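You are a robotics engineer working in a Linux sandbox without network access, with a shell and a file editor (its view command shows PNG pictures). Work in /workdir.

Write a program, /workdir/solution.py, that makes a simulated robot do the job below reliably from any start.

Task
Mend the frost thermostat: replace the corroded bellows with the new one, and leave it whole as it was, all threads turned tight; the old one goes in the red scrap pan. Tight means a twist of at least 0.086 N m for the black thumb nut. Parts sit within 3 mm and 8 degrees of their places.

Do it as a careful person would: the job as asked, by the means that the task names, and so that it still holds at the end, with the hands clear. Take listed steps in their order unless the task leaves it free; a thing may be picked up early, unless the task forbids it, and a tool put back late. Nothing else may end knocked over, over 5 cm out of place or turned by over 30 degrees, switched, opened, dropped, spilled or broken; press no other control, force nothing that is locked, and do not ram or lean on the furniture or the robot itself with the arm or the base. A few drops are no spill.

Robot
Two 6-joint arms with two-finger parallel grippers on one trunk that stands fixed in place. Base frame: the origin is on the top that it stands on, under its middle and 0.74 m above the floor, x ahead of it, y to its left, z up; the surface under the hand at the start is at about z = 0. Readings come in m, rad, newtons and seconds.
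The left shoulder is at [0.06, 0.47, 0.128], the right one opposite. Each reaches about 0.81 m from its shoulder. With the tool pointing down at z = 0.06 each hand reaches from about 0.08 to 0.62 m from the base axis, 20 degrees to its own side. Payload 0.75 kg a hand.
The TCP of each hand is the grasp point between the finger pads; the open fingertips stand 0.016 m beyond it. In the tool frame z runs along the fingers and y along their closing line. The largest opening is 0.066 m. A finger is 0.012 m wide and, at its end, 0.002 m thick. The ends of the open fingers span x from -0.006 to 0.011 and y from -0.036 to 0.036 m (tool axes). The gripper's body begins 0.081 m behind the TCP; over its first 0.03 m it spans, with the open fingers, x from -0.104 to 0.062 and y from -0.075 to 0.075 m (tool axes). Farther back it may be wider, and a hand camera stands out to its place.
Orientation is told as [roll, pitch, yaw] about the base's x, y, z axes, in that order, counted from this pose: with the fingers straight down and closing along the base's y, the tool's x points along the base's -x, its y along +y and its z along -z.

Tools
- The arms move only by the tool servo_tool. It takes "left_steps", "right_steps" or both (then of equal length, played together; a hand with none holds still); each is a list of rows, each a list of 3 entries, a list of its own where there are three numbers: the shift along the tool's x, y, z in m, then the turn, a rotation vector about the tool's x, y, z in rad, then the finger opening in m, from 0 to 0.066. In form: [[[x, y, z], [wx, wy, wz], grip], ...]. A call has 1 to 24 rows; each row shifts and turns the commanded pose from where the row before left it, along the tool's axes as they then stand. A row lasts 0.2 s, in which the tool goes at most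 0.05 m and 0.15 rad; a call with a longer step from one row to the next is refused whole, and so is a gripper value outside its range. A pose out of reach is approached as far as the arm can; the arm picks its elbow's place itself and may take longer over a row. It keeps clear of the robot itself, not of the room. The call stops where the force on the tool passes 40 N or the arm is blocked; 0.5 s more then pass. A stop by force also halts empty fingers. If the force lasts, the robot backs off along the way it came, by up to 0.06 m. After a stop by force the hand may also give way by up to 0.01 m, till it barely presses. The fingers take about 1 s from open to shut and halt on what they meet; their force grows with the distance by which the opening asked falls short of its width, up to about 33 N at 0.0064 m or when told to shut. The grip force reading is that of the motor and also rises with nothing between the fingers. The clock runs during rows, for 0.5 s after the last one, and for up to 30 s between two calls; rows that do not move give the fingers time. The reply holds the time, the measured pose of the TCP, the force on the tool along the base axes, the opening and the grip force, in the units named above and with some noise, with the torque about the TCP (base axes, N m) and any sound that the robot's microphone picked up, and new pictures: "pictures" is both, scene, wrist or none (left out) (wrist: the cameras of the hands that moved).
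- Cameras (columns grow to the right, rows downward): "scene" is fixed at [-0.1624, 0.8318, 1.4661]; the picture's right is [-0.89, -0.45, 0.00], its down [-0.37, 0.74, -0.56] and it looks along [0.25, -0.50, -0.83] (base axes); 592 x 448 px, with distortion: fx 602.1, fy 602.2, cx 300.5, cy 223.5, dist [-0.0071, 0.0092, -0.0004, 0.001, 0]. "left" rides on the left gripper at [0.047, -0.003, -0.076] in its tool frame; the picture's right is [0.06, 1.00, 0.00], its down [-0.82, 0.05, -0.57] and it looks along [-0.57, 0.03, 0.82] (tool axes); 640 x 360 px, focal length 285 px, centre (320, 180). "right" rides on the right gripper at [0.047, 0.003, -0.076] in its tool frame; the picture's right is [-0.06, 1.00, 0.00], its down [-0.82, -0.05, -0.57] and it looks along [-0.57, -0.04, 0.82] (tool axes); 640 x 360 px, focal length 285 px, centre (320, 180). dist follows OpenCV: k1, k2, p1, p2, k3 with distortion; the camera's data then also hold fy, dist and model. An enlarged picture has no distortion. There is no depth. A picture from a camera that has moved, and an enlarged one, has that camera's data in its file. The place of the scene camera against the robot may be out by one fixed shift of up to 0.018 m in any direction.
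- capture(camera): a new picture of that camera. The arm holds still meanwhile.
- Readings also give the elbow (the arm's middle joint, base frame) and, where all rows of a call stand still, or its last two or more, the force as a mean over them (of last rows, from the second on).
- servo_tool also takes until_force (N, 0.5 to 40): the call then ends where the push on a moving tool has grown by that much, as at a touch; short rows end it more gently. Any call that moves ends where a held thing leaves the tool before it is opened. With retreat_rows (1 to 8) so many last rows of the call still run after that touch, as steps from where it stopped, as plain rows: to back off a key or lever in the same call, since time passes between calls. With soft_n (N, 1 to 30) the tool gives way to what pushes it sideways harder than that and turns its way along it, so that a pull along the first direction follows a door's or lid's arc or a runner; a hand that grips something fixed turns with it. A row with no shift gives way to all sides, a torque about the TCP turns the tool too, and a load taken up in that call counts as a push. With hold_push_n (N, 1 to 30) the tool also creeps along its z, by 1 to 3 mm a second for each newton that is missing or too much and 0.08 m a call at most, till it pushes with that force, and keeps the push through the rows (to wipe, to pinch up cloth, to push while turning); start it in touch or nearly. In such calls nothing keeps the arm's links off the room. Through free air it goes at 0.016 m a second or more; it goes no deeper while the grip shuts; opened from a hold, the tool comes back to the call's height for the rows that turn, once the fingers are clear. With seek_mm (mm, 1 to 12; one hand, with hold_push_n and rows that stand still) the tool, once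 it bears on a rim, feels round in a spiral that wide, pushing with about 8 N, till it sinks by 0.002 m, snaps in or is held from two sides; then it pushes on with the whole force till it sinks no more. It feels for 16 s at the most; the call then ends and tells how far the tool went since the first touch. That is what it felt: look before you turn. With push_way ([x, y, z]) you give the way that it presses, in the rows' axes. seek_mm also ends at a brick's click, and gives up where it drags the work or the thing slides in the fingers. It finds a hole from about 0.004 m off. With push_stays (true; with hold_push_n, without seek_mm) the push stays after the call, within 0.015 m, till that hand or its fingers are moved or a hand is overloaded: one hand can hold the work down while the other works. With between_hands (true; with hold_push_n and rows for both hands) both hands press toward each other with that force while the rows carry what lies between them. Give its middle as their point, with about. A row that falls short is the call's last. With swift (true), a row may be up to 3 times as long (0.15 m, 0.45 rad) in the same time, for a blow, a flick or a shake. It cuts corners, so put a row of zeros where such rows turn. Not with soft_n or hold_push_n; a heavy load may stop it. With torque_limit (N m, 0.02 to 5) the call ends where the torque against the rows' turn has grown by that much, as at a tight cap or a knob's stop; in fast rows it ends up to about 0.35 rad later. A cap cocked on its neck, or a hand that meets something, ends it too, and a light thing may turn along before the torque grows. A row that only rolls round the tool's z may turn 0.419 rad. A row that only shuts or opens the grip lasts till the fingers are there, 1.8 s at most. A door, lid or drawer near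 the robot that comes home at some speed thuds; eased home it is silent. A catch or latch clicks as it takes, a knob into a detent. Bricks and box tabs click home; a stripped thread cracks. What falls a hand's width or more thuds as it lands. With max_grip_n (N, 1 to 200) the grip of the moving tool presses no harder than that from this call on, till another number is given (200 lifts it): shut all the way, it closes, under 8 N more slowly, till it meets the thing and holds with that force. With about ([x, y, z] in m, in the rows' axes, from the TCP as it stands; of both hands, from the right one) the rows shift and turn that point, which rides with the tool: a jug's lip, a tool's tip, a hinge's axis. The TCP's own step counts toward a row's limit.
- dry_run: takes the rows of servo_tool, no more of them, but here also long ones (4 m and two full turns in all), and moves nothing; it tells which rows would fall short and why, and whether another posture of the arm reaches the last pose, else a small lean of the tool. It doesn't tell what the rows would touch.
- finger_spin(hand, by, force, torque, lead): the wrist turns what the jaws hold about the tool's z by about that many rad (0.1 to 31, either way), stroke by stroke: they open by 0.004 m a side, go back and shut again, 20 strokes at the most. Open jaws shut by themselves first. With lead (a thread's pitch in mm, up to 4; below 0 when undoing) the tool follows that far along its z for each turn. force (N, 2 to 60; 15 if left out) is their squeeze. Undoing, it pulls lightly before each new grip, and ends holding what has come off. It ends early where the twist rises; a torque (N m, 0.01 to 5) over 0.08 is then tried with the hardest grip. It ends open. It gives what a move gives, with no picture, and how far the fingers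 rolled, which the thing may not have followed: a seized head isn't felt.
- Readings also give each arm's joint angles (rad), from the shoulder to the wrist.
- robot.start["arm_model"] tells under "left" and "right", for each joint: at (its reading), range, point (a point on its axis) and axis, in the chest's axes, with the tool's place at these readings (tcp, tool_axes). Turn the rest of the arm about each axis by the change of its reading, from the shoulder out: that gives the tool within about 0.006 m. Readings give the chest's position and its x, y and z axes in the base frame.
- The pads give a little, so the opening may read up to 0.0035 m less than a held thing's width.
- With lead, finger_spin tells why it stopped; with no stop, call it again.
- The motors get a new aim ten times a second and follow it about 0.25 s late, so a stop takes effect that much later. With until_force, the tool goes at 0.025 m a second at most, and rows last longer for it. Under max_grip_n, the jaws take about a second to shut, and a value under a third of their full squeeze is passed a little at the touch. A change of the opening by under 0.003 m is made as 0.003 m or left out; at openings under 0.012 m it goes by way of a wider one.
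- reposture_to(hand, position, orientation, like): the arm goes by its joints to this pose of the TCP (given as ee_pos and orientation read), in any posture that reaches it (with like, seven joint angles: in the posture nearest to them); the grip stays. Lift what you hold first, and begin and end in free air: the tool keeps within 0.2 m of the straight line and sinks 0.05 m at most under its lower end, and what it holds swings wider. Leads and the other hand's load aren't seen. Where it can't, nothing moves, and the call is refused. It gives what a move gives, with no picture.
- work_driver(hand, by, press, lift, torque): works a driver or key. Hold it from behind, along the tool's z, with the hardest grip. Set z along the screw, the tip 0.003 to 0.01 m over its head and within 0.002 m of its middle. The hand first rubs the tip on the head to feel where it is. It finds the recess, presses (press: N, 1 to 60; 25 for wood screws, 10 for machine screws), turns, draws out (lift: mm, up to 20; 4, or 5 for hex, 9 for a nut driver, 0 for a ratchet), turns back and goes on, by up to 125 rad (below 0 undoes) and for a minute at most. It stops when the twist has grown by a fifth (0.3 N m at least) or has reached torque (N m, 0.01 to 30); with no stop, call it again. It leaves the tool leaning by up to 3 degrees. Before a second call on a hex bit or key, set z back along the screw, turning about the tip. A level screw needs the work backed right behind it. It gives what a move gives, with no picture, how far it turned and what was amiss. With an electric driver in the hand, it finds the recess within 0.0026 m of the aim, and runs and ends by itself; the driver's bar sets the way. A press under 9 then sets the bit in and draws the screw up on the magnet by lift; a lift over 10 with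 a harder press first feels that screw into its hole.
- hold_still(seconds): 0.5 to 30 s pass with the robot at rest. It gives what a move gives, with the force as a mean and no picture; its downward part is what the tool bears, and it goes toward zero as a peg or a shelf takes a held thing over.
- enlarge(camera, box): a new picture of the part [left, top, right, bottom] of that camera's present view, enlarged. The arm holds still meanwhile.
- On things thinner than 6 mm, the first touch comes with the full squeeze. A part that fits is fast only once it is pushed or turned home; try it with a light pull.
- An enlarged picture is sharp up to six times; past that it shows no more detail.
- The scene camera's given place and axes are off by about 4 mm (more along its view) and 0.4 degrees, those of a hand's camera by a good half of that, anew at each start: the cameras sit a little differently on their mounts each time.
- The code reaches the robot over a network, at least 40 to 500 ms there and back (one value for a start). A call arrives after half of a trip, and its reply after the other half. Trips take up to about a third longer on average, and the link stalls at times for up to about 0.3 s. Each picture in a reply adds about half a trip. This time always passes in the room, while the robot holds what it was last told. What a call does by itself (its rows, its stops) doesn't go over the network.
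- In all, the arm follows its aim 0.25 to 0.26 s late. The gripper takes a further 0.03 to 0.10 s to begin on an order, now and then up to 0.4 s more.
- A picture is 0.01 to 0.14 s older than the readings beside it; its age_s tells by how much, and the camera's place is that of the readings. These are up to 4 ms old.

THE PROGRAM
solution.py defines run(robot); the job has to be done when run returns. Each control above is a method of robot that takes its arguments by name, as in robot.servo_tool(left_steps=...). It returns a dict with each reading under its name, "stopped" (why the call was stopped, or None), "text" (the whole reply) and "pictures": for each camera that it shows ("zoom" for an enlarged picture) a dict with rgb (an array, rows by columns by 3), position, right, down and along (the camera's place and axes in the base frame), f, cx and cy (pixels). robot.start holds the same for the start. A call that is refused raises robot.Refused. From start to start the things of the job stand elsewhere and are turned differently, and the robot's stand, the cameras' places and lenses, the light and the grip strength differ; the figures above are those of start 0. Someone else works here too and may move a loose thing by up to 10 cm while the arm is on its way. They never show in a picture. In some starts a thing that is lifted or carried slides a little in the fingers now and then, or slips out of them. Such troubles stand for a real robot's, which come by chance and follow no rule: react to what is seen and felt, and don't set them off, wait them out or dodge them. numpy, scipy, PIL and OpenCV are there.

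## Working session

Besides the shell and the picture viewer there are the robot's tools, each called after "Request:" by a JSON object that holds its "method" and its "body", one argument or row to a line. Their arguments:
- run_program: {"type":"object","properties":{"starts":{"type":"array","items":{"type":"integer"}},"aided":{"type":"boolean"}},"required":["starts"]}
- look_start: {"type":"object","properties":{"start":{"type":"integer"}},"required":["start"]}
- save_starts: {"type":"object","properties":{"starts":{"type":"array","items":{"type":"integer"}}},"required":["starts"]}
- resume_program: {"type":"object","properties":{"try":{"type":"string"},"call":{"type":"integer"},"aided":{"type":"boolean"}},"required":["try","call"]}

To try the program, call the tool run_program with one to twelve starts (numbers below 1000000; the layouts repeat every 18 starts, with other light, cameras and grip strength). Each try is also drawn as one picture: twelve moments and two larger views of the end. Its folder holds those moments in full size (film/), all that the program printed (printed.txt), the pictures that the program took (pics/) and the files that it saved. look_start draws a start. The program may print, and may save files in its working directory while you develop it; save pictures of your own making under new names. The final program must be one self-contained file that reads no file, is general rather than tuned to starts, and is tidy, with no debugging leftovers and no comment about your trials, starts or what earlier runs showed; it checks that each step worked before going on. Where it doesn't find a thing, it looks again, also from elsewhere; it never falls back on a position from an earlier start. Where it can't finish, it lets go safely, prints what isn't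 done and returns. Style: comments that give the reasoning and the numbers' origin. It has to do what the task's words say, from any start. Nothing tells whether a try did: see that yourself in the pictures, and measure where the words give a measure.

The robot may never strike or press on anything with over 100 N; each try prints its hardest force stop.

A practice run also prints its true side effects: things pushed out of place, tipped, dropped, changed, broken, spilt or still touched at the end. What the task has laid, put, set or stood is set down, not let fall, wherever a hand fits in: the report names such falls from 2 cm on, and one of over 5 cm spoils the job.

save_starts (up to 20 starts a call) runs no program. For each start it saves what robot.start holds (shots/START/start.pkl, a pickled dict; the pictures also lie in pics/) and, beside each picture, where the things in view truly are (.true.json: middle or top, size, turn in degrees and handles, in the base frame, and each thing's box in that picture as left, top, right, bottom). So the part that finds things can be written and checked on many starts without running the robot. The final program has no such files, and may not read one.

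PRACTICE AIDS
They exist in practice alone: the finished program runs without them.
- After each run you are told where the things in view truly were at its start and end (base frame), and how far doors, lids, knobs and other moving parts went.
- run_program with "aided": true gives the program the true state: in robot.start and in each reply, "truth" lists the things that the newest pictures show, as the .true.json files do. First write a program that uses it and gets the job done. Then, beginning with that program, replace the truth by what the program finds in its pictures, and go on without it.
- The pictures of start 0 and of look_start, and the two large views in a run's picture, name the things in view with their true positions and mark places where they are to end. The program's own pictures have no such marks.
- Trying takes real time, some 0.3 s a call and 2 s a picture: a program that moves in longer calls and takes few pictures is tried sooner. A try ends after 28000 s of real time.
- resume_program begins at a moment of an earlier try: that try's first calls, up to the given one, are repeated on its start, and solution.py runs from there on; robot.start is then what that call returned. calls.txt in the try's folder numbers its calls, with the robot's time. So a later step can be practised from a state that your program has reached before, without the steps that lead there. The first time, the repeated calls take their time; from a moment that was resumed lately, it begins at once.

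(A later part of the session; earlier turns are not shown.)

```bash
cd /workdir; ls; ls src dev; cat src/00_geometry.py src/10_arm.py
```

```text
dev
pics
runs
shots
solution.py
src
start0
dev:
b.sh
bundle.py
dims.py
e1.py
e10.py
e11.py
e12.py
e13.py
e14.py
e15.py
e16.py
e17.py
e18.py
e19.py
e2.py
e20.py
e3.py
e4.py
e5.py
e6.py
e7.py
e8.py
e9.py
h.py
i1.py
i2.py
i3.py
i4.py
i5.py
lay.py
lib.py
m0.py
mont.py
plot.py
t1.py
t2.py
t3.py
v0.py
v1.py
x0.py
x1.py

src:
00_geometry.py
10_arm.py
20_vision.py
25_parts.py
from functools import cached_property

import cv2
import numpy as np
from scipy.linalg import block_diag
from scipy.spatial.transform import Rotation

MM = 0.001
DEG = np.pi / 180


# ---------------------------------------------------------------- poses (4 x 4, metres)

def pose(R=None, p=(0, 0, 0)):
    T = np.eye(4)
    if R is not None:
        T[:3, :3] = R
    T[:3, 3] = p
    return T


def inv(T):
    return pose(T[:3, :3].T, -T[:3, :3].T @ T[:3, 3])


def rot(v):
    return cv2.Rodrigues(np.asarray(v, float))[0]


def rotvec(R):
    return Rotation.from_matrix(R).as_rotvec()


def apply(T, points):
    return np.asarray(points) @ T[:3, :3].T + T[:3, 3]


def flat(x, y, yaw=0.0, z=0.0):
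    """The pose of something that stands upright."""
    return pose(rot([0, 0, yaw]), (x, y, z))


def shift(x=0.0, y=0.0, z=0.0):
    """A shift given in millimetres."""
    return pose(None, (x * MM, y * MM, z * MM))


def yaw_of(T):
    return np.arctan2(T[1, 0], T[0, 0])


def wrap(angle, period=2 * np.pi):
    return (angle + period / 2) % period - period / 2


def gap(A, B):
    """The shift and the turn (base axes) that lead from pose A to pose B."""
    return np.r_[B[:3, 3] - A[:3, 3], rotvec(B[:3, :3] @ A[:3, :3].T)]


def moved(T, step):
    return pose(rot(step[3:]) @ T[:3, :3], T[:3, 3] + step[:3])


def adjoint(T):
    """Takes a small shift and turn along the axes of T to the axes that T is given in."""
    R = T[:3, :3]
    return np.block([[R, np.cross(np.eye(3), T[:3, 3]) @ R], [0 * R, R]])


def norm(v):
    return float(np.linalg.norm(v))


class Trouble(Exception):
    """A step did not work, and trying again did not help."""


# ---------------------------------------------------------------- the arms

FINGERS_DOWN = np.diag([-1.0, 1.0, -1.0])
JOINTS = [0, 1, 3, 4, 5, 6]          # the third of the seven listed joints does not move
OPEN = 0.066
# A joint is a spring towards its aim. It slips once it lags by more than BAND, and creeps inside
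# that band with the time constant CREEP. All three were measured with slow ramps and steps.
STIFFNESS = np.array([70.0, 220.0, 400.0, 20.0, 60.0, 10.0])            # N m / rad
BAND = np.array([0.25, 1.08, 0.57, 0.18, 0.43, 0.35]) * DEG
CREEP = np.array([13.0, 28.0, 8.5, 30.0, 18.0, 12.0])                   # s
SAG = np.array([0.0, -0.8, 0.0, 0.3, 0.0, -0.2]) * DEG                    # aim - angle of a joint at ease
ROW = 0.2                                                               # s


class Kinematics:
    def __init__(self, model, chest):
        self.at = np.array(model["at"])[JOINTS]
        self.limits = np.array(model["range"])[JOINTS]
        self.points = apply(chest, np.array(model["point"])[JOINTS])
        axes = np.array(model["axis"])[JOINTS] @ chest[:3, :3].T
        self.axes = axes / np.linalg.norm(axes, axis=1)[:, None]
        self.tool = chest @ pose(Rotation.from_matrix(np.array(model["tool_axes"]).T).as_matrix(), model["tcp"])

    def chain(self, q):
        """The tool's pose, and a point on each joint's axis with that axis."""
        R, p, points, axes = np.eye(3), np.zeros(3), [], []
        for axis, point, turn in zip(self.axes, self.points, q - self.at):
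            here = R @ point + p
            points.append(here)
            axes.append(R @ axis)
            R = R @ rot(axis * turn)
            p = here - R @ point
        return pose(R, p) @ self.tool, np.array(points), np.array(axes)

    def forward(self, q):
        return self.chain(q)[0]

    def jacobian(self, q):
        T, points, axes = self.chain(q)
        return T, np.c_[np.cross(axes, T[:3, 3] - points), axes].T

    def inverse(self, T, q):
        for _ in range(30):
            now, J = self.jacobian(q)
            error = gap(now, T)
            if np.abs(error).max() < 1e-6:
                break
            step = np.linalg.solve(J.T @ J + 1e-7 * np.eye(6), J.T @ error)
            q = q + step * min(1.0, 0.3 / (np.abs(step).max() + 1e-12))
        return q


class Arm:
    """One arm: steers the soft, sticky joints to where the hand should truly be."""

    def __init__(self, robot, name, start, model):
        self.robot, self.name, self.other = robot, name, None
        self.kin = Kinematics(model, pose(np.array(start["chest axes"]).T, start["chest position"]))
        self.offset = np.zeros(6)        # true joint angles minus the read ones, learnt from the pictures
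        self.opening = OPEN
        self.read(start)
        self.aim = self.q + SAG
        self.forget_ease()

    def forget_ease(self):
        self.ease, self.ease_doubt = SAG.copy(), np.full(6, (0.5 * DEG) ** 2)

    def read(self, reply):
        name = self.name
        told = pose(Rotation.from_euler("xyz", reply[name + "_orientation"]).as_matrix() @ FINGERS_DOWN,
                    reply[name + "_ee_pos"])
        # Angles are told in steps of 0.1 degrees, the place in steps of 0.1 mm: weigh them so.
        q = np.array(reply[name + "_joint angles"])[JOINTS]
        T, J = self.kin.jacobian(q)
        weight = np.r_[np.full(3, 1 / 0.04e-3), np.full(3, 1 / (0.035 * DEG))]
        A = J * weight[:, None]
        self.q = q + np.linalg.solve(A.T @ A + np.eye(6) / (0.04 * DEG) ** 2, A.T @ (weight * gap(T, told)))
        self.time = reply["t"]
        self.width = reply[name + "_gripper_width"]
        self.force = np.array(reply[name + "_contact_force"])
        self.torque = np.array(reply[name + "_torque"])

    @property
    def T(self):
        """The true pose of the hand, as far as it is known."""
        return self.kin.forward(self.q + self.offset)

    def angles_for(self, T, near=None):
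        return self.kin.inverse(T, (self.q if near is None else near) + self.offset) - self.offset

    def send(self, aims, openings=None, free=True, **options):
        """Play one row for each set of joint aims. In free air, learn from the outcome where the joints are at ease."""
        openings = [self.opening] * len(aims) if openings is None else openings
        for first in range(0, len(aims), 24):
            part = aims[first:first + 24]
            poses = [self.kin.forward(q) for q in [self.aim] + part]
            steps = [inv(A) @ B for A, B in zip(poses, poses[1:])]
            rows = [[D[:3, 3].tolist(), rotvec(D[:3, :3]).tolist(), float(opening)]
                    for D, opening in zip(steps, openings[first:])]
            q, aim, time = self.q, self.aim, self.time
            reply = self.robot.servo_tool(**{self.name + "_steps": rows}, **options)
            self.opening = rows[-1][2]
            self.read(reply)
            self.other.read(reply)
            if reply["stopped"]:
                self.aim, self.ease_doubt = self.q, np.full(6, (0.5 * DEG) ** 2)
                break
            self.aim = part[-1]
            if free:
                self.learn_ease(q, [aim] + part, self.time - time)
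        return reply

    def learn_ease(self, q, aims, duration):
        def outcome(ease):
            angle = q
            spans = [max(duration - ROW * len(aims) - 0.1, 0.0)] + [ROW] * (len(aims) - 2) + [0.5]
            for aim, span in zip(aims, spans):
                lag = np.clip(aim - ease - angle, -BAND, BAND)
                angle = aim - ease - lag * np.exp(-span / CREEP)
            return angle
        probe = np.sqrt(self.ease_doubt)
        slope = (outcome(self.ease + probe) - outcome(self.ease - probe)) / (2 * probe)
        self.ease_doubt = self.ease_doubt + (0.02 * DEG) ** 2 + min(0.3 * norm(self.q - q), 0.2) * (1.0 * DEG) ** 2
        noise = (0.04 * DEG) ** 2 + (0.12 * DEG * slope) ** 2
        gain = self.ease_doubt * slope / (self.ease_doubt * slope ** 2 + noise)
        surprise = self.q - outcome(self.ease)
        if np.abs(surprise).max() > 1.5 * DEG:      # friction cannot explain this: something was in the way
            return
        self.ease = np.clip(self.ease + gain * surprise, SAG - 1.2 * DEG, SAG + 1.2 * DEG)
        self.ease_doubt = self.ease_doubt * (1 - gain * slope)

    def ramp(self, start, end, speed=0.1):
        """Joint aims, one a row, that lead evenly from start to end."""
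        A, B = self.kin.forward(start), self.kin.forward(end)
        step, change = gap(A, B), np.abs(end - start)
        roll_only = change[:5].max() < 0.3 * DEG
        count = max(norm(step[:3]) / (speed * ROW), norm(step[3:]) / (0.13 if not roll_only else 0.13), change[:5].max() / 0.1)
        count = max(int(np.ceil(count)), 1)
        return [start + (end - start) * (k + 1) / count for k in range(count)]

    def stride(self, target, speed=0.1, dwell=4, **options):
        """One call that takes the joints to these angles."""
        change = target - self.q
        # Lead by most of the friction band for a real move; a tiny one is left to the creep, which
        # cannot overshoot. The shoulder hardly creeps, so it is led sooner.
        lead = np.sign(change) * np.minimum(np.abs(change) * [2, 8, 2, 2, 2, 2], [0.7, 0.88, 0.7, 0.7, 0.7, 0.7] * BAND)
        first, last = self.q + self.ease + lead, target + self.ease + lead
        aims = self.ramp(first, last, speed)
        aims = self.ramp(self.aim, first) + aims if len(aims) > 1 else self.ramp(self.aim, last)
        return self.send(aims + [last] * dwell, **options)

    def nudge(self, T, **options):
        """A small move, made by the wrist where a slight lean allows it: the wrist sticks least."""
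        error = gap(self.T, T)
        lean = norm(error[3:])
        error[3:] *= max(0.0, 1 - 0.3 * DEG / (lean + 1e-9))
        if norm(error[:3]) > 4 * MM or lean > 1.2 * DEG:
            return self.stride(self.angles_for(T), **options)
        weight = np.array([1, 1, 0.5, 0.04, 0.04, 0.08])
        A = self.kin.jacobian(self.q + self.offset)[1] * weight[:, None]
        reluctance = np.diag([0.1, 0.01, 0.15, 0.03, 0.03, 0.01]) ** 2
        return self.stride(self.q + np.linalg.solve(A.T @ A + reluctance, A.T @ (weight * error)), **options)

    def settle(self, T, within=0.5, tries=6, **options):
        """Bring the hand to pose T, to within so many mm sideways."""
        for _ in range(tries):
            error = gap(self.T, T)
            if norm(error[:2]) < within * MM and abs(error[2]) < (within + 0.4) * MM and norm(error[3:]) < 1.2 * DEG:
                return True
            self.nudge(T, **options)
        return False

    def loaded(self, q, force):
        """The aims with which the hand, held at angles q, exerts this force (base axes)."""
        torque = self.kin.jacobian(q)[1][:3].T @ force
        spring = torque / STIFFNESS
        return q + self.ease + spring + np.clip(3 * spring, -0.85 * BAND, 0.85 * BAND)

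    def push(self, force, q=None, dwell=2, **options):
        aim = self.loaded(self.q if q is None else q, np.asarray(force, float))
        return self.send(self.ramp(self.aim, aim, 0.02) + [aim] * dwell, free=False, **options)

    def grip(self, opening, wait=2, **options):
        return self.send([self.aim] * (1 + wait), [opening] * (1 + wait), free=False, **options)
```

```bash
cd /workdir; cat src/20_vision.py src/25_parts.py
```

```text
# ---------------------------------------------------------------- shapes and how they look

# Each colour as the cameras mostly show it, and how far its three tones (see below) stray with the light.
COLOURS = dict(table=((82, 98, 68), (0.6, 0.09, 0.14)), black=((50, 46, 42), (0.4, 0.09, 0.12)),
               grey=((78, 73, 70), (0.35, 0.09, 0.12)), white=((205, 195, 175), (0.27, 0.11, 0.14)),
               red=((180, 42, 32), (0.6, 0.5, 0.4)), green=((45, 130, 52), (0.6, 0.35, 0.2)),
               brass=((195, 145, 48), (0.45, 0.2, 0.25)), rust=((85, 64, 42), (0.4, 0.16, 0.16)))
NAMES = list(COLOURS)
TABLE, GREEN = NAMES.index("table"), NAMES.index("green")
DULL = len(NAMES)        # mirrors its surroundings or hardly shows: it hides things but gives no edges


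def tone(rgb):
    """Brightness and two hues, on a log scale so that shade only shifts the first."""
    r, g, b = np.moveaxis(np.log(np.asarray(rgb, np.float32) + 20), -1, 0)
    return np.stack([(r + g + b) / 3, 1.6 * (r - g), b - (r + g) / 2], -1)


TONES = np.vstack([tone([rgb for rgb, _ in COLOURS.values()]), np.zeros(3)])


class Solid:
    """An upright box or cylinder between two corners (given in mm)."""

    def __init__(self, is_round, colour, low, high):
        self.is_round, self.colour = is_round, NAMES.index(colour) if colour else DULL
        self.low, self.high = np.array(low) * MM, np.array(high) * MM
        self.middle, self.half = (self.low + self.high) / 2, (self.high - self.low) / 2

    def hit(self, eye, rays):
        """How far along each ray it is met (inf if never), and on which face."""
        a, b = (self.low - eye) / rays, (self.high - eye) / rays
        near, far = np.minimum(a, b), np.maximum(a, b)
        if self.is_round:
            c = eye[:2] - self.middle[:2]
            A, B = (rays[:, :2] ** 2).sum(1), rays[:, :2] @ c
            root = np.sqrt(np.maximum(B * B - A * (c @ c - self.half[0] ** 2), 0))
            near[:, :2], far[:, :2] = ((-B - root) / A)[:, None], ((-B + root) / A)[:, None]
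        depth = near.max(1)
        return np.where((depth < far.min(1)) & (depth > 0), depth, np.inf), near.argmax(1)

    def outline(self, eye, step):
        """Points along every line that may show as an edge, each with the line's direction."""
        lines, parts = [], []
        if self.is_round:
            radius, to_eye = self.half[0], eye[:2] - self.middle[:2]
            turns = np.linspace(0, 2 * np.pi, max(10, int(2 * np.pi * radius / step)), endpoint=False)
            ring = np.c_[np.cos(turns), np.sin(turns), 0 * turns]
            for z in (1, -1) if self.half[2] > 0.2 * MM else (1,):
                parts.append(np.c_[self.middle + (ring + [0, 0, z]) * self.half, np.cross([0, 0, 1], ring)])
            if norm(to_eye) > radius:
                for turn in np.arctan2(to_eye[1], to_eye[0]) + np.array([1, -1]) * np.arccos(radius / norm(to_eye)):
                    lines.append(([np.cos(turn), np.sin(turn), 0], 2))
        else:
            lines = [(np.roll([0, u, v], axis), axis) for axis in range(3) for u in (-1, 1) for v in (-1, 1)]
        for centre, axis in lines:
            count, along = int(2 * self.half[axis] / step), np.eye(3)[axis]
            spread = (2 * np.arange(count)[:, None] + 1) / max(count, 1) - 1
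            parts.append(np.c_[self.middle + (centre + spread * along) * self.half, np.tile(along, (count, 1))])
        return np.vstack(parts)

    def distance(self, points):
        out = np.abs(points - self.middle)
        if self.is_round:
            out = np.stack([np.hypot(out[..., 0], out[..., 1]), out[..., 2]], -1) - self.half[1:]
        else:
            out = out - self.half
        return np.linalg.norm(np.maximum(out, 0), axis=-1) + np.minimum(out.max(-1), 0)


def box(colour, x0, x1, y0, y1, z0, z1):
    return Solid(False, colour, (x0, y0, z0), (x1, y1, z1))


def disc(colour, radius, z0, z1, x=0.0, y=0.0):
    return Solid(True, colour, (x - radius, y - radius, z0), (x + radius, y + radius, z1))


def cast(shapes, rays):
    """Depth, colour and face number of what rays from the origin meet among (solids, pose) pairs."""
    depth, colour, face = np.full(len(rays), np.inf), np.zeros(len(rays), int), np.full(len(rays), -1)
    length = (rays ** 2).sum(1)
    for i, (solids, T) in enumerate(shapes):
        eye, turned = inv(T)[:3, 3], rays @ T[:3, :3] + 1e-12
        for k, solid in enumerate(solids):
            way = solid.middle - eye
            near = np.flatnonzero((turned @ way) ** 2 >= (way @ way - solid.half @ solid.half) * length)
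            if len(near):
                here, side = solid.hit(eye, turned[near])
                nearer = here < depth[near]
                near = near[nearer]
                depth[near], colour[near], face[near] = here[nearer], solid.colour, 4 * (100 * i + k) + side[nearer]
    return depth, colour, face


def twisted(T, twist):
    """A pose after a small shift and turn along its own axes."""
    return T @ pose(rot(twist[3:]), twist[:3])


class Picture:
    def __init__(self, data):
        rgb, self.f = data["rgb"], data["f"]
        self.centre = np.array([data["cx"], data["cy"]]) - 0.5       # pixel 0 covers 0 to 1
        if "dist" in data:
            K = np.array([[self.f, 0, self.centre[0]], [0, self.f, self.centre[1]], [0, 0, 1]])
            rgb = cv2.undistort(rgb, K, np.asarray(data["dist"], float))
        self.rgb, self.size = rgb, np.array(rgb.shape[1::-1])
        self.tone = tone(cv2.GaussianBlur(rgb.astype(np.float32), (0, 0), 0.6))
        self.hidden = np.zeros(rgb.shape[:2], np.uint8)
        axes = np.c_[data["right"], data["down"], data["along"]]
        self.told = pose(Rotation.from_matrix(axes).as_matrix(), data["position"])

    def pixels(self, points):
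        return points[..., :2] / np.maximum(points[..., 2:], 1e-3) * self.f + self.centre

    def rays(self, pixels):
        return np.c_[(pixels - self.centre) / self.f, np.ones(len(pixels))]

    def hide(self, points):
        """Leave out what lies behind the hull of these points (camera axes)."""
        cv2.fillConvexPoly(self.hidden, cv2.convexHull(self.pixels(points).clip(-5000, 5000).astype(np.int32)), 1)

    def shows(self, pixels):
        u, v = np.moveaxis(np.clip(pixels, 0, self.size - 1).astype(int), -1, 0)
        return ((pixels > 3) & (pixels < self.size - 4)).all(-1) & (self.hidden[v, u] == 0)

    @cached_property
    def likeness(self):
        """For each pixel and colour, 0 to 1: how well they agree. The green top shows the camera's colour cast."""
        tones = self.tone[self.hidden == 0]
        top = tones[(np.abs(tones - TONES[TABLE]) < [0.6, 0.18, 0.2]).all(1)]
        cast_off = (np.median(top, 0) - TONES[TABLE]) * [0.5, 1, 1] if len(top) > 5000 else 0
        layers = [1 / (1 + (((self.tone - cast_off - middle) / spread) ** 2).sum(-1) ** 2 / 25)
                  for middle, (_, spread) in zip(TONES, COLOURS.values())]
        return np.float32(layers + [0 * layers[0]]) * (self.hidden == 0)

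    def edges(self, shapes, index):
        """The visible edge points of one shape: place on it, pixel, normal, and the step in tone to expect."""
        solids, T = shapes[index]
        eye = inv(T)[:3, 3]
        step = 3.5 * norm(eye) / self.f
        found = [(k, solid.outline(eye, step)) for k, solid in enumerate(solids) if solid.colour != DULL]
        lines = np.vstack([points for _, points in found])
        owner = 100 * index + np.concatenate([np.full(len(points), k) for k, points in found])
        seen = apply(T, lines[:, :3])
        at = self.pixels(seen)
        along = (self.pixels(apply(T, lines[:, :3] + 1e-4 * lines[:, 3:])) - at) / 1e-4
        length = np.linalg.norm(along, axis=1)
        keep = (seen[:, 2] > 0.02) & self.shows(at) & (length * seen[:, 2] > 0.3 * self.f)
        points, at, owner, seen = lines[keep, :3], at[keep], owner[keep], seen[keep]
        normal = along[keep, ::-1] * [-1, 1] / length[keep, None]
        depth, colour, face = (a.reshape(4, -1) for a in cast(
            shapes, self.rays(np.vstack([at + k * normal for k in (-0.1, 0.1, -1.8, 1.8)]))))
        keep = ((depth[:2].min(0) > seen[:, 2] - 0.8 * MM) & (face[0] != face[1]) & (face[:2] // 4 == owner).any(0)
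                & (colour[:2] == colour[2:]).all(0))
        # Where a mirroring face borders on a coloured one, the edge shows but its step is unknown.
        contrast = (TONES[colour[1]] - TONES[colour[0]]) * (colour[:2] != DULL).all(0)[:, None]
        return points[keep], at[keep], normal[keep], contrast[keep]

    def profiles(self, at, normal, contrast, reach):
        """How strongly the expected step shows across each edge, at every half pixel up to reach."""
        steps = np.arange(-reach - 1, reach + 1.1, 0.5)
        line = at[:, None] + normal[:, None] * steps[:, None]
        tones = 0
        for k in (-1.2, 0, 1.2):
            grid = (line + k * (normal[:, ::-1] * [1, -1])[:, None]).astype(np.float32)
            tones = tones + cv2.remap(self.tone, grid, None, cv2.INTER_LINEAR, borderMode=cv2.BORDER_REPLICATE) / 3
        change, size = tones[:, 4:] - tones[:, :-4], np.linalg.norm(contrast, axis=1)[:, None]
        signed = np.einsum("nsc,nc->ns", change, contrast / (size + 1e-9))
        return steps[2:-2], np.maximum(np.where(size > 0.2, signed, 0.4 * np.linalg.norm(change, axis=2)), 0)

    def slopes(self, T, points, normal):
        """How many pixels each edge moves along its normal for a twist of the shape."""
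        seen = apply(T, points)
        across = np.c_[normal, -(normal * seen[:, :2]).sum(1) / seen[:, 2]] * self.f / seen[:, 2:] @ T[:3, :3]
        return np.c_[across, np.cross(points, across)]


def best_on_grid(J, doubt, steps, strength):
    """Try all values of the three twists that move the edges most, so that no near-by edge misleads the fit."""
    root = np.linalg.cholesky(doubt)
    power, ways = np.linalg.eigh(root.T @ J.T @ J @ root / len(J))
    ranges = [np.linspace(-3.2, 3.2, 2 * min(int(2.2 * np.sqrt(max(p, 0))), 13) + 1) for p in power[-3:]]
    grid = np.stack(np.meshgrid(*[r if len(r) > 1 else [0.0] for r in ranges]), -1).reshape(-1, 3)
    twists = grid @ (root @ ways[:, -3:]).T
    some = np.arange(0, len(J), 1 + len(J) // 200)
    value = cv2.blur(cv2.dilate(strength[some], np.ones((1, 3))), (3, 1))
    index = np.clip((twists @ J[some].T - steps[0]) * 2 + 0.5, 0, len(steps) - 1).astype(int)
    return twists[np.argmax(value[np.arange(len(some)), index].mean(1) - 0.002 * (grid ** 2).sum(1))]


def agreement(normals, found):
    """The share of the edges that were found, in the direction where it is worst.

    Something that has slid along its length still matches with its long sides; this does not let it pass.
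    """
    everything = normals.T @ normals + 4 * np.eye(2)
    return float(np.linalg.eigvals(np.linalg.solve(everything, normals.T * found @ normals + 1.2 * np.eye(2))).real.min())


def track(picture, shapes, count, doubt):
    """Fit the first count shapes to the picture; the others only hide them.

    Returns their twists, the information that the picture gives on these, and how well each
    shape and then all of them together agree with the picture.
    """
    twist, prior, reach = np.zeros(6 * count), np.linalg.inv(doubt), None
    for _ in range(3):
        now = [(solids, twisted(T, twist[6 * i:6 * i + 6]) if i < count else T) for i, (solids, T) in enumerate(shapes)]
        found = [picture.edges(now, i) for i in range(count)]
        owner = np.concatenate([np.full(len(edges[0]), i) for i, edges in enumerate(found)])
        if len(owner) < 8:
            return 0 * twist, 0 * doubt, np.zeros(count + 1)
        J = block_diag(*[picture.slopes(now[i][1], found[i][0], found[i][2]) for i in range(count)])
        first = reach is None
        reach = int(np.clip(2 + 4 * np.sqrt((J @ doubt * J).sum(1).mean()), 3, 40)) if first else max(2, min(reach // 2, 5))
        _, at, normal, contrast = (np.vstack(column) for column in zip(*found))
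        steps, step = picture.profiles(at, normal, contrast, reach)
        strength = step ** 2 / (step ** 2 + 0.1 ** 2) * np.sqrt(np.minimum(step / 0.6, 1))
        change = best_on_grid(J, doubt, steps, strength.astype(np.float32)) if first and reach > 4 else 0 * twist
        left, middle, right = step[:, :-2], step[:, 1:-1], step[:, 2:]
        places = steps[1:-1] + np.clip(0.25 * (left - right) / np.minimum(left - 2 * middle + right, -1e-9), -0.25, 0.25)
        strength = strength[:, 1:-1] * ((middle >= left) & (middle > right))
        rows, sure = np.arange(len(J)), np.linalg.norm(contrast, axis=1) > 0.2
        for width in np.geomspace(min(0.6 * reach, 2.5), 0.8, 4):
            likely = strength * np.exp(-0.5 * ((places - (J @ change)[:, None]) / width) ** 2)
            best = likely.argmax(1)
            weight = likely[rows, best] / (likely[rows, best] + 0.1)
            weighted = J.T * weight * np.where(sure, 1, 0.3) / (2 * width) ** 2    # neighbours share their errors
            information = weighted @ J
            change = np.linalg.solve(information + prior, weighted @ places[rows, best] - prior @ twist)
        twist = twist + change
    picture.last = found, places[rows, best] - J @ change, weight * np.where(sure, 1, 0.3), J  # DEV
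    sets = [sure & (owner == i) for i in range(count)] + [sure]
    return twist, information, np.array([agreement(normal[chosen], weight[chosen] > 0.45) for chosen in sets])


def pattern(shapes, size):
    """Points on top of upright shapes with their colours, and a ring round them at the table's and at their height."""
    step = size / 14
    grid = np.arange(-0.62 * size, 0.62 * size, step)
    xy = np.stack(np.meshgrid(grid, grid), -1)
    above = pose(FINGERS_DOWN, (0, 0, 20.0))             # from this far the rays are all but parallel
    rays = apply(inv(above), np.c_[xy.reshape(-1, 2), np.zeros(len(grid) ** 2)])
    depth, colour, _ = cast([(solids, inv(above) @ T) for solids, T in shapes], rays / rays[:, 2:])
    inside = np.isfinite(depth).reshape(xy.shape[:2])
    height = np.where(inside, above[2, 3] - depth.reshape(inside.shape), 0)
    ring = cv2.dilate(inside.astype(np.uint8), np.ones((3, 3))).astype(bool) & ~inside
    rim = cv2.dilate(height, np.ones((3, 3)))[ring]
    return np.c_[xy[inside], height[inside]], colour[inside.ravel()], np.c_[xy[ring], 0 * rim], np.c_[xy[ring], rim]


def vote(views, shapes, size, centre, radius, height=0.0, is_round=False):
    """Search round centre for where the colours of all (picture, camera pose) views fit the shapes.

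    Returns the best few as (fit, pose); a plain view from one camera gives about 1.
    """
    top, colour, low_ring, high_ring = pattern(shapes, size)
    main = np.bincount(colour).argmax()
    share = 1 / np.sqrt(np.bincount(colour))[colour]      # a small patch of another colour tells much
    share /= share.sum()

    def lookup(picture, C, places, points):
        cos, sin = np.cos(places[:, 2:]), np.sin(places[:, 2:])
        world = np.stack([places[:, :1] + cos * points[:, 0] - sin * points[:, 1],
                          places[:, 1:2] + sin * points[:, 0] + cos * points[:, 1], 0 * cos + points[:, 2] + height], -1)
        at = picture.pixels(apply(inv(C), world))
        u, v = np.moveaxis(np.clip(at + 0.5, 0, picture.size - 1).astype(int), -1, 0)
        return v, u, ((at > 0) & (at < picture.size)).all(-1)

    def fit(places, some=slice(None), with_ring=True):
        total = np.zeros(len(places))
        for picture, C in views:
            like = picture.likeness
            v, u, seen = lookup(picture, C, places, top[some])
            total += ((like[colour[some], v, u] - like[TABLE, v, u] - 0.15 * (picture.hidden[v, u] == 0)) * seen) @ share[some]
            if with_ring:
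                rings = [lookup(picture, C, places, ring) for ring in (low_ring, high_ring)]
                total += 0.6 * np.max([(np.maximum(like[TABLE, v, u], like[GREEN, v, u] * (main != GREEN)) - like[main, v, u]
                                        - 0.4 * (picture.hidden[v, u] == 0)) * seen for v, u, seen in rings], 0).mean(1)
        return total

    def grid(reach, step, turns):
        line = np.arange(-np.floor(reach / step), np.floor(reach / step) + 1) * step
        return np.stack(np.meshgrid(line, line, turns), -1).reshape(-1, 3)

    step = min(size / 7, 0.02)
    cells = grid(radius, step, [0.0]) + np.r_[centre, 0]
    middle = np.argsort(np.hypot(*top[:, :2].T))[:9]
    cells = cells[np.argsort(-fit(cells, middle, False))[:400]]
    turn = 0 if is_round else 15 * DEG
    places = (cells[:, None] + grid(0, 1, [0.0] if is_round else np.arange(24) * turn)).reshape(-1, 3)
    scores, results = fit(places), []
    for _ in range(6):
        best = places[scores.argmax()]
        scores[(np.hypot(*(places - best)[:, :2].T) < 0.3 * size) & (np.abs(wrap(places[:, 2] - best[2])) < 40 * DEG)] = -np.inf
        for fine in (3, 8):
            near = best + grid(2.01 / fine * step, step / fine, np.unique(np.arange(-2, 3) * turn / fine))
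            near_scores = fit(near)
            best = near[np.argmax(near_scores - 0.01 * np.hypot(*(near - best)[:, :2].T) / size)]
        results.append((near_scores.max(), flat(*best, height)))
    return sorted(results, key=lambda result: -result[0])


# ---------------------------------------------------------------- the things of the job
# Sizes in mm, fitted to close pictures of each part. A part's origin is the middle of its underside.

STUDS = (-30, 46)        # along the plate; the terminal block is at its -x end
AXIS = 8                 # bellows, spindle and knob stand here
PLATE = ([box("black", -61.35, 61.35, -27.55, 27.55, 0.3, 10.3), box("white", -51.75, -38.05, -16.85, 16.85, 10.3, 22)]
         + [disc("grey", 2.5, 22, 22.8, -45, y) for y in (-11, 0, 11)]
         + [solid for x in STUDS for solid in (disc(None, 4.65, 10.3, 32.8, x), disc("white", 4.65, 32.8, 33, x),
                                               disc("white", 2.55, 33, 47.3, x))])
BRIDGE = ([box(None, -47, 47, -12.1, 12.1, 0, 7.8), box("white", -47, 47, -12.1, 12.1, 7.8, 8),
           box("red", -11.75, 11.75, -10.65, 10.65, 8, 15), disc("brass", 5.05, 15, 19.1), disc("brass", 3.1, 19.1, 33.7)]
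          + [disc("black", 2.85, 8, 8.05, x - AXIS) for x in STUDS]
          + [box("brass", x - 2.5, x + 2.5, -15.4, 15.4, 12, 12.3) for x in (-6.15, 6.15)])
NUT = [disc("black", 7.6, 0.3, 9.6)]
NEW_BELLOWS = [disc("brass", 19, 6, 19.1), disc("brass", 3.75, 19.1, 20.8), disc(None, 8, 0, 6)]
OLD_BELLOWS = [disc("rust", 19, 6, 19.1), disc(None, 8, 0, 6)]
COVER = [box("white", -61.8, 61.8, -27.9, 27.9, 0, 47), disc("black", 4.5, 47, 47.05, AXIS)]
KNOB = [disc("grey", 21.8, 0, 2.2), disc("grey", 15.3, 2.2, 18.5), disc("white", 12, 18.5, 19)]
TRAY_FLOOR = 4


def tray(colour, x, y, height, wall=6):
    return [box(colour, -x, x, -y, y, 0, TRAY_FLOOR), box(colour, -x, x, -y, wall - y, 0, height),
            box(colour, -x, x, y - wall, y, 0, height), box(colour, -x, wall - x, -y, y, 0, height),
            box(colour, x - wall, x, -y, y, 0, height)]


SPARES_TRAY, SCRAP_PAN = tray("green", 65, 55, 24), tray("red", 70, 60, 30)
# The leaflet is an A3 card that leans back on a prop; its origin is under the card's middle.
CARD, CARD_PLACE = [box("white", -210, 210, 0, 2, 0, 297)], pose(rot([-26.5 * DEG, 0, 0]), (0, -66 * MM, 0))
PROP = [box(None, -210, 210, 20, 130, 0, 150)]
# The robot's own middle post, which leans back from a round foot at the origin.
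POST_FOOT = [disc(None, 46, 0, 45), disc(None, 42, 45, 75), disc(None, 32, 75, 115)]
POST, POST_PLACE = [disc(None, 23, 0, 650)], pose(rot([0, -17.5 * DEG, 0]), (0, 0, 0.08))
```

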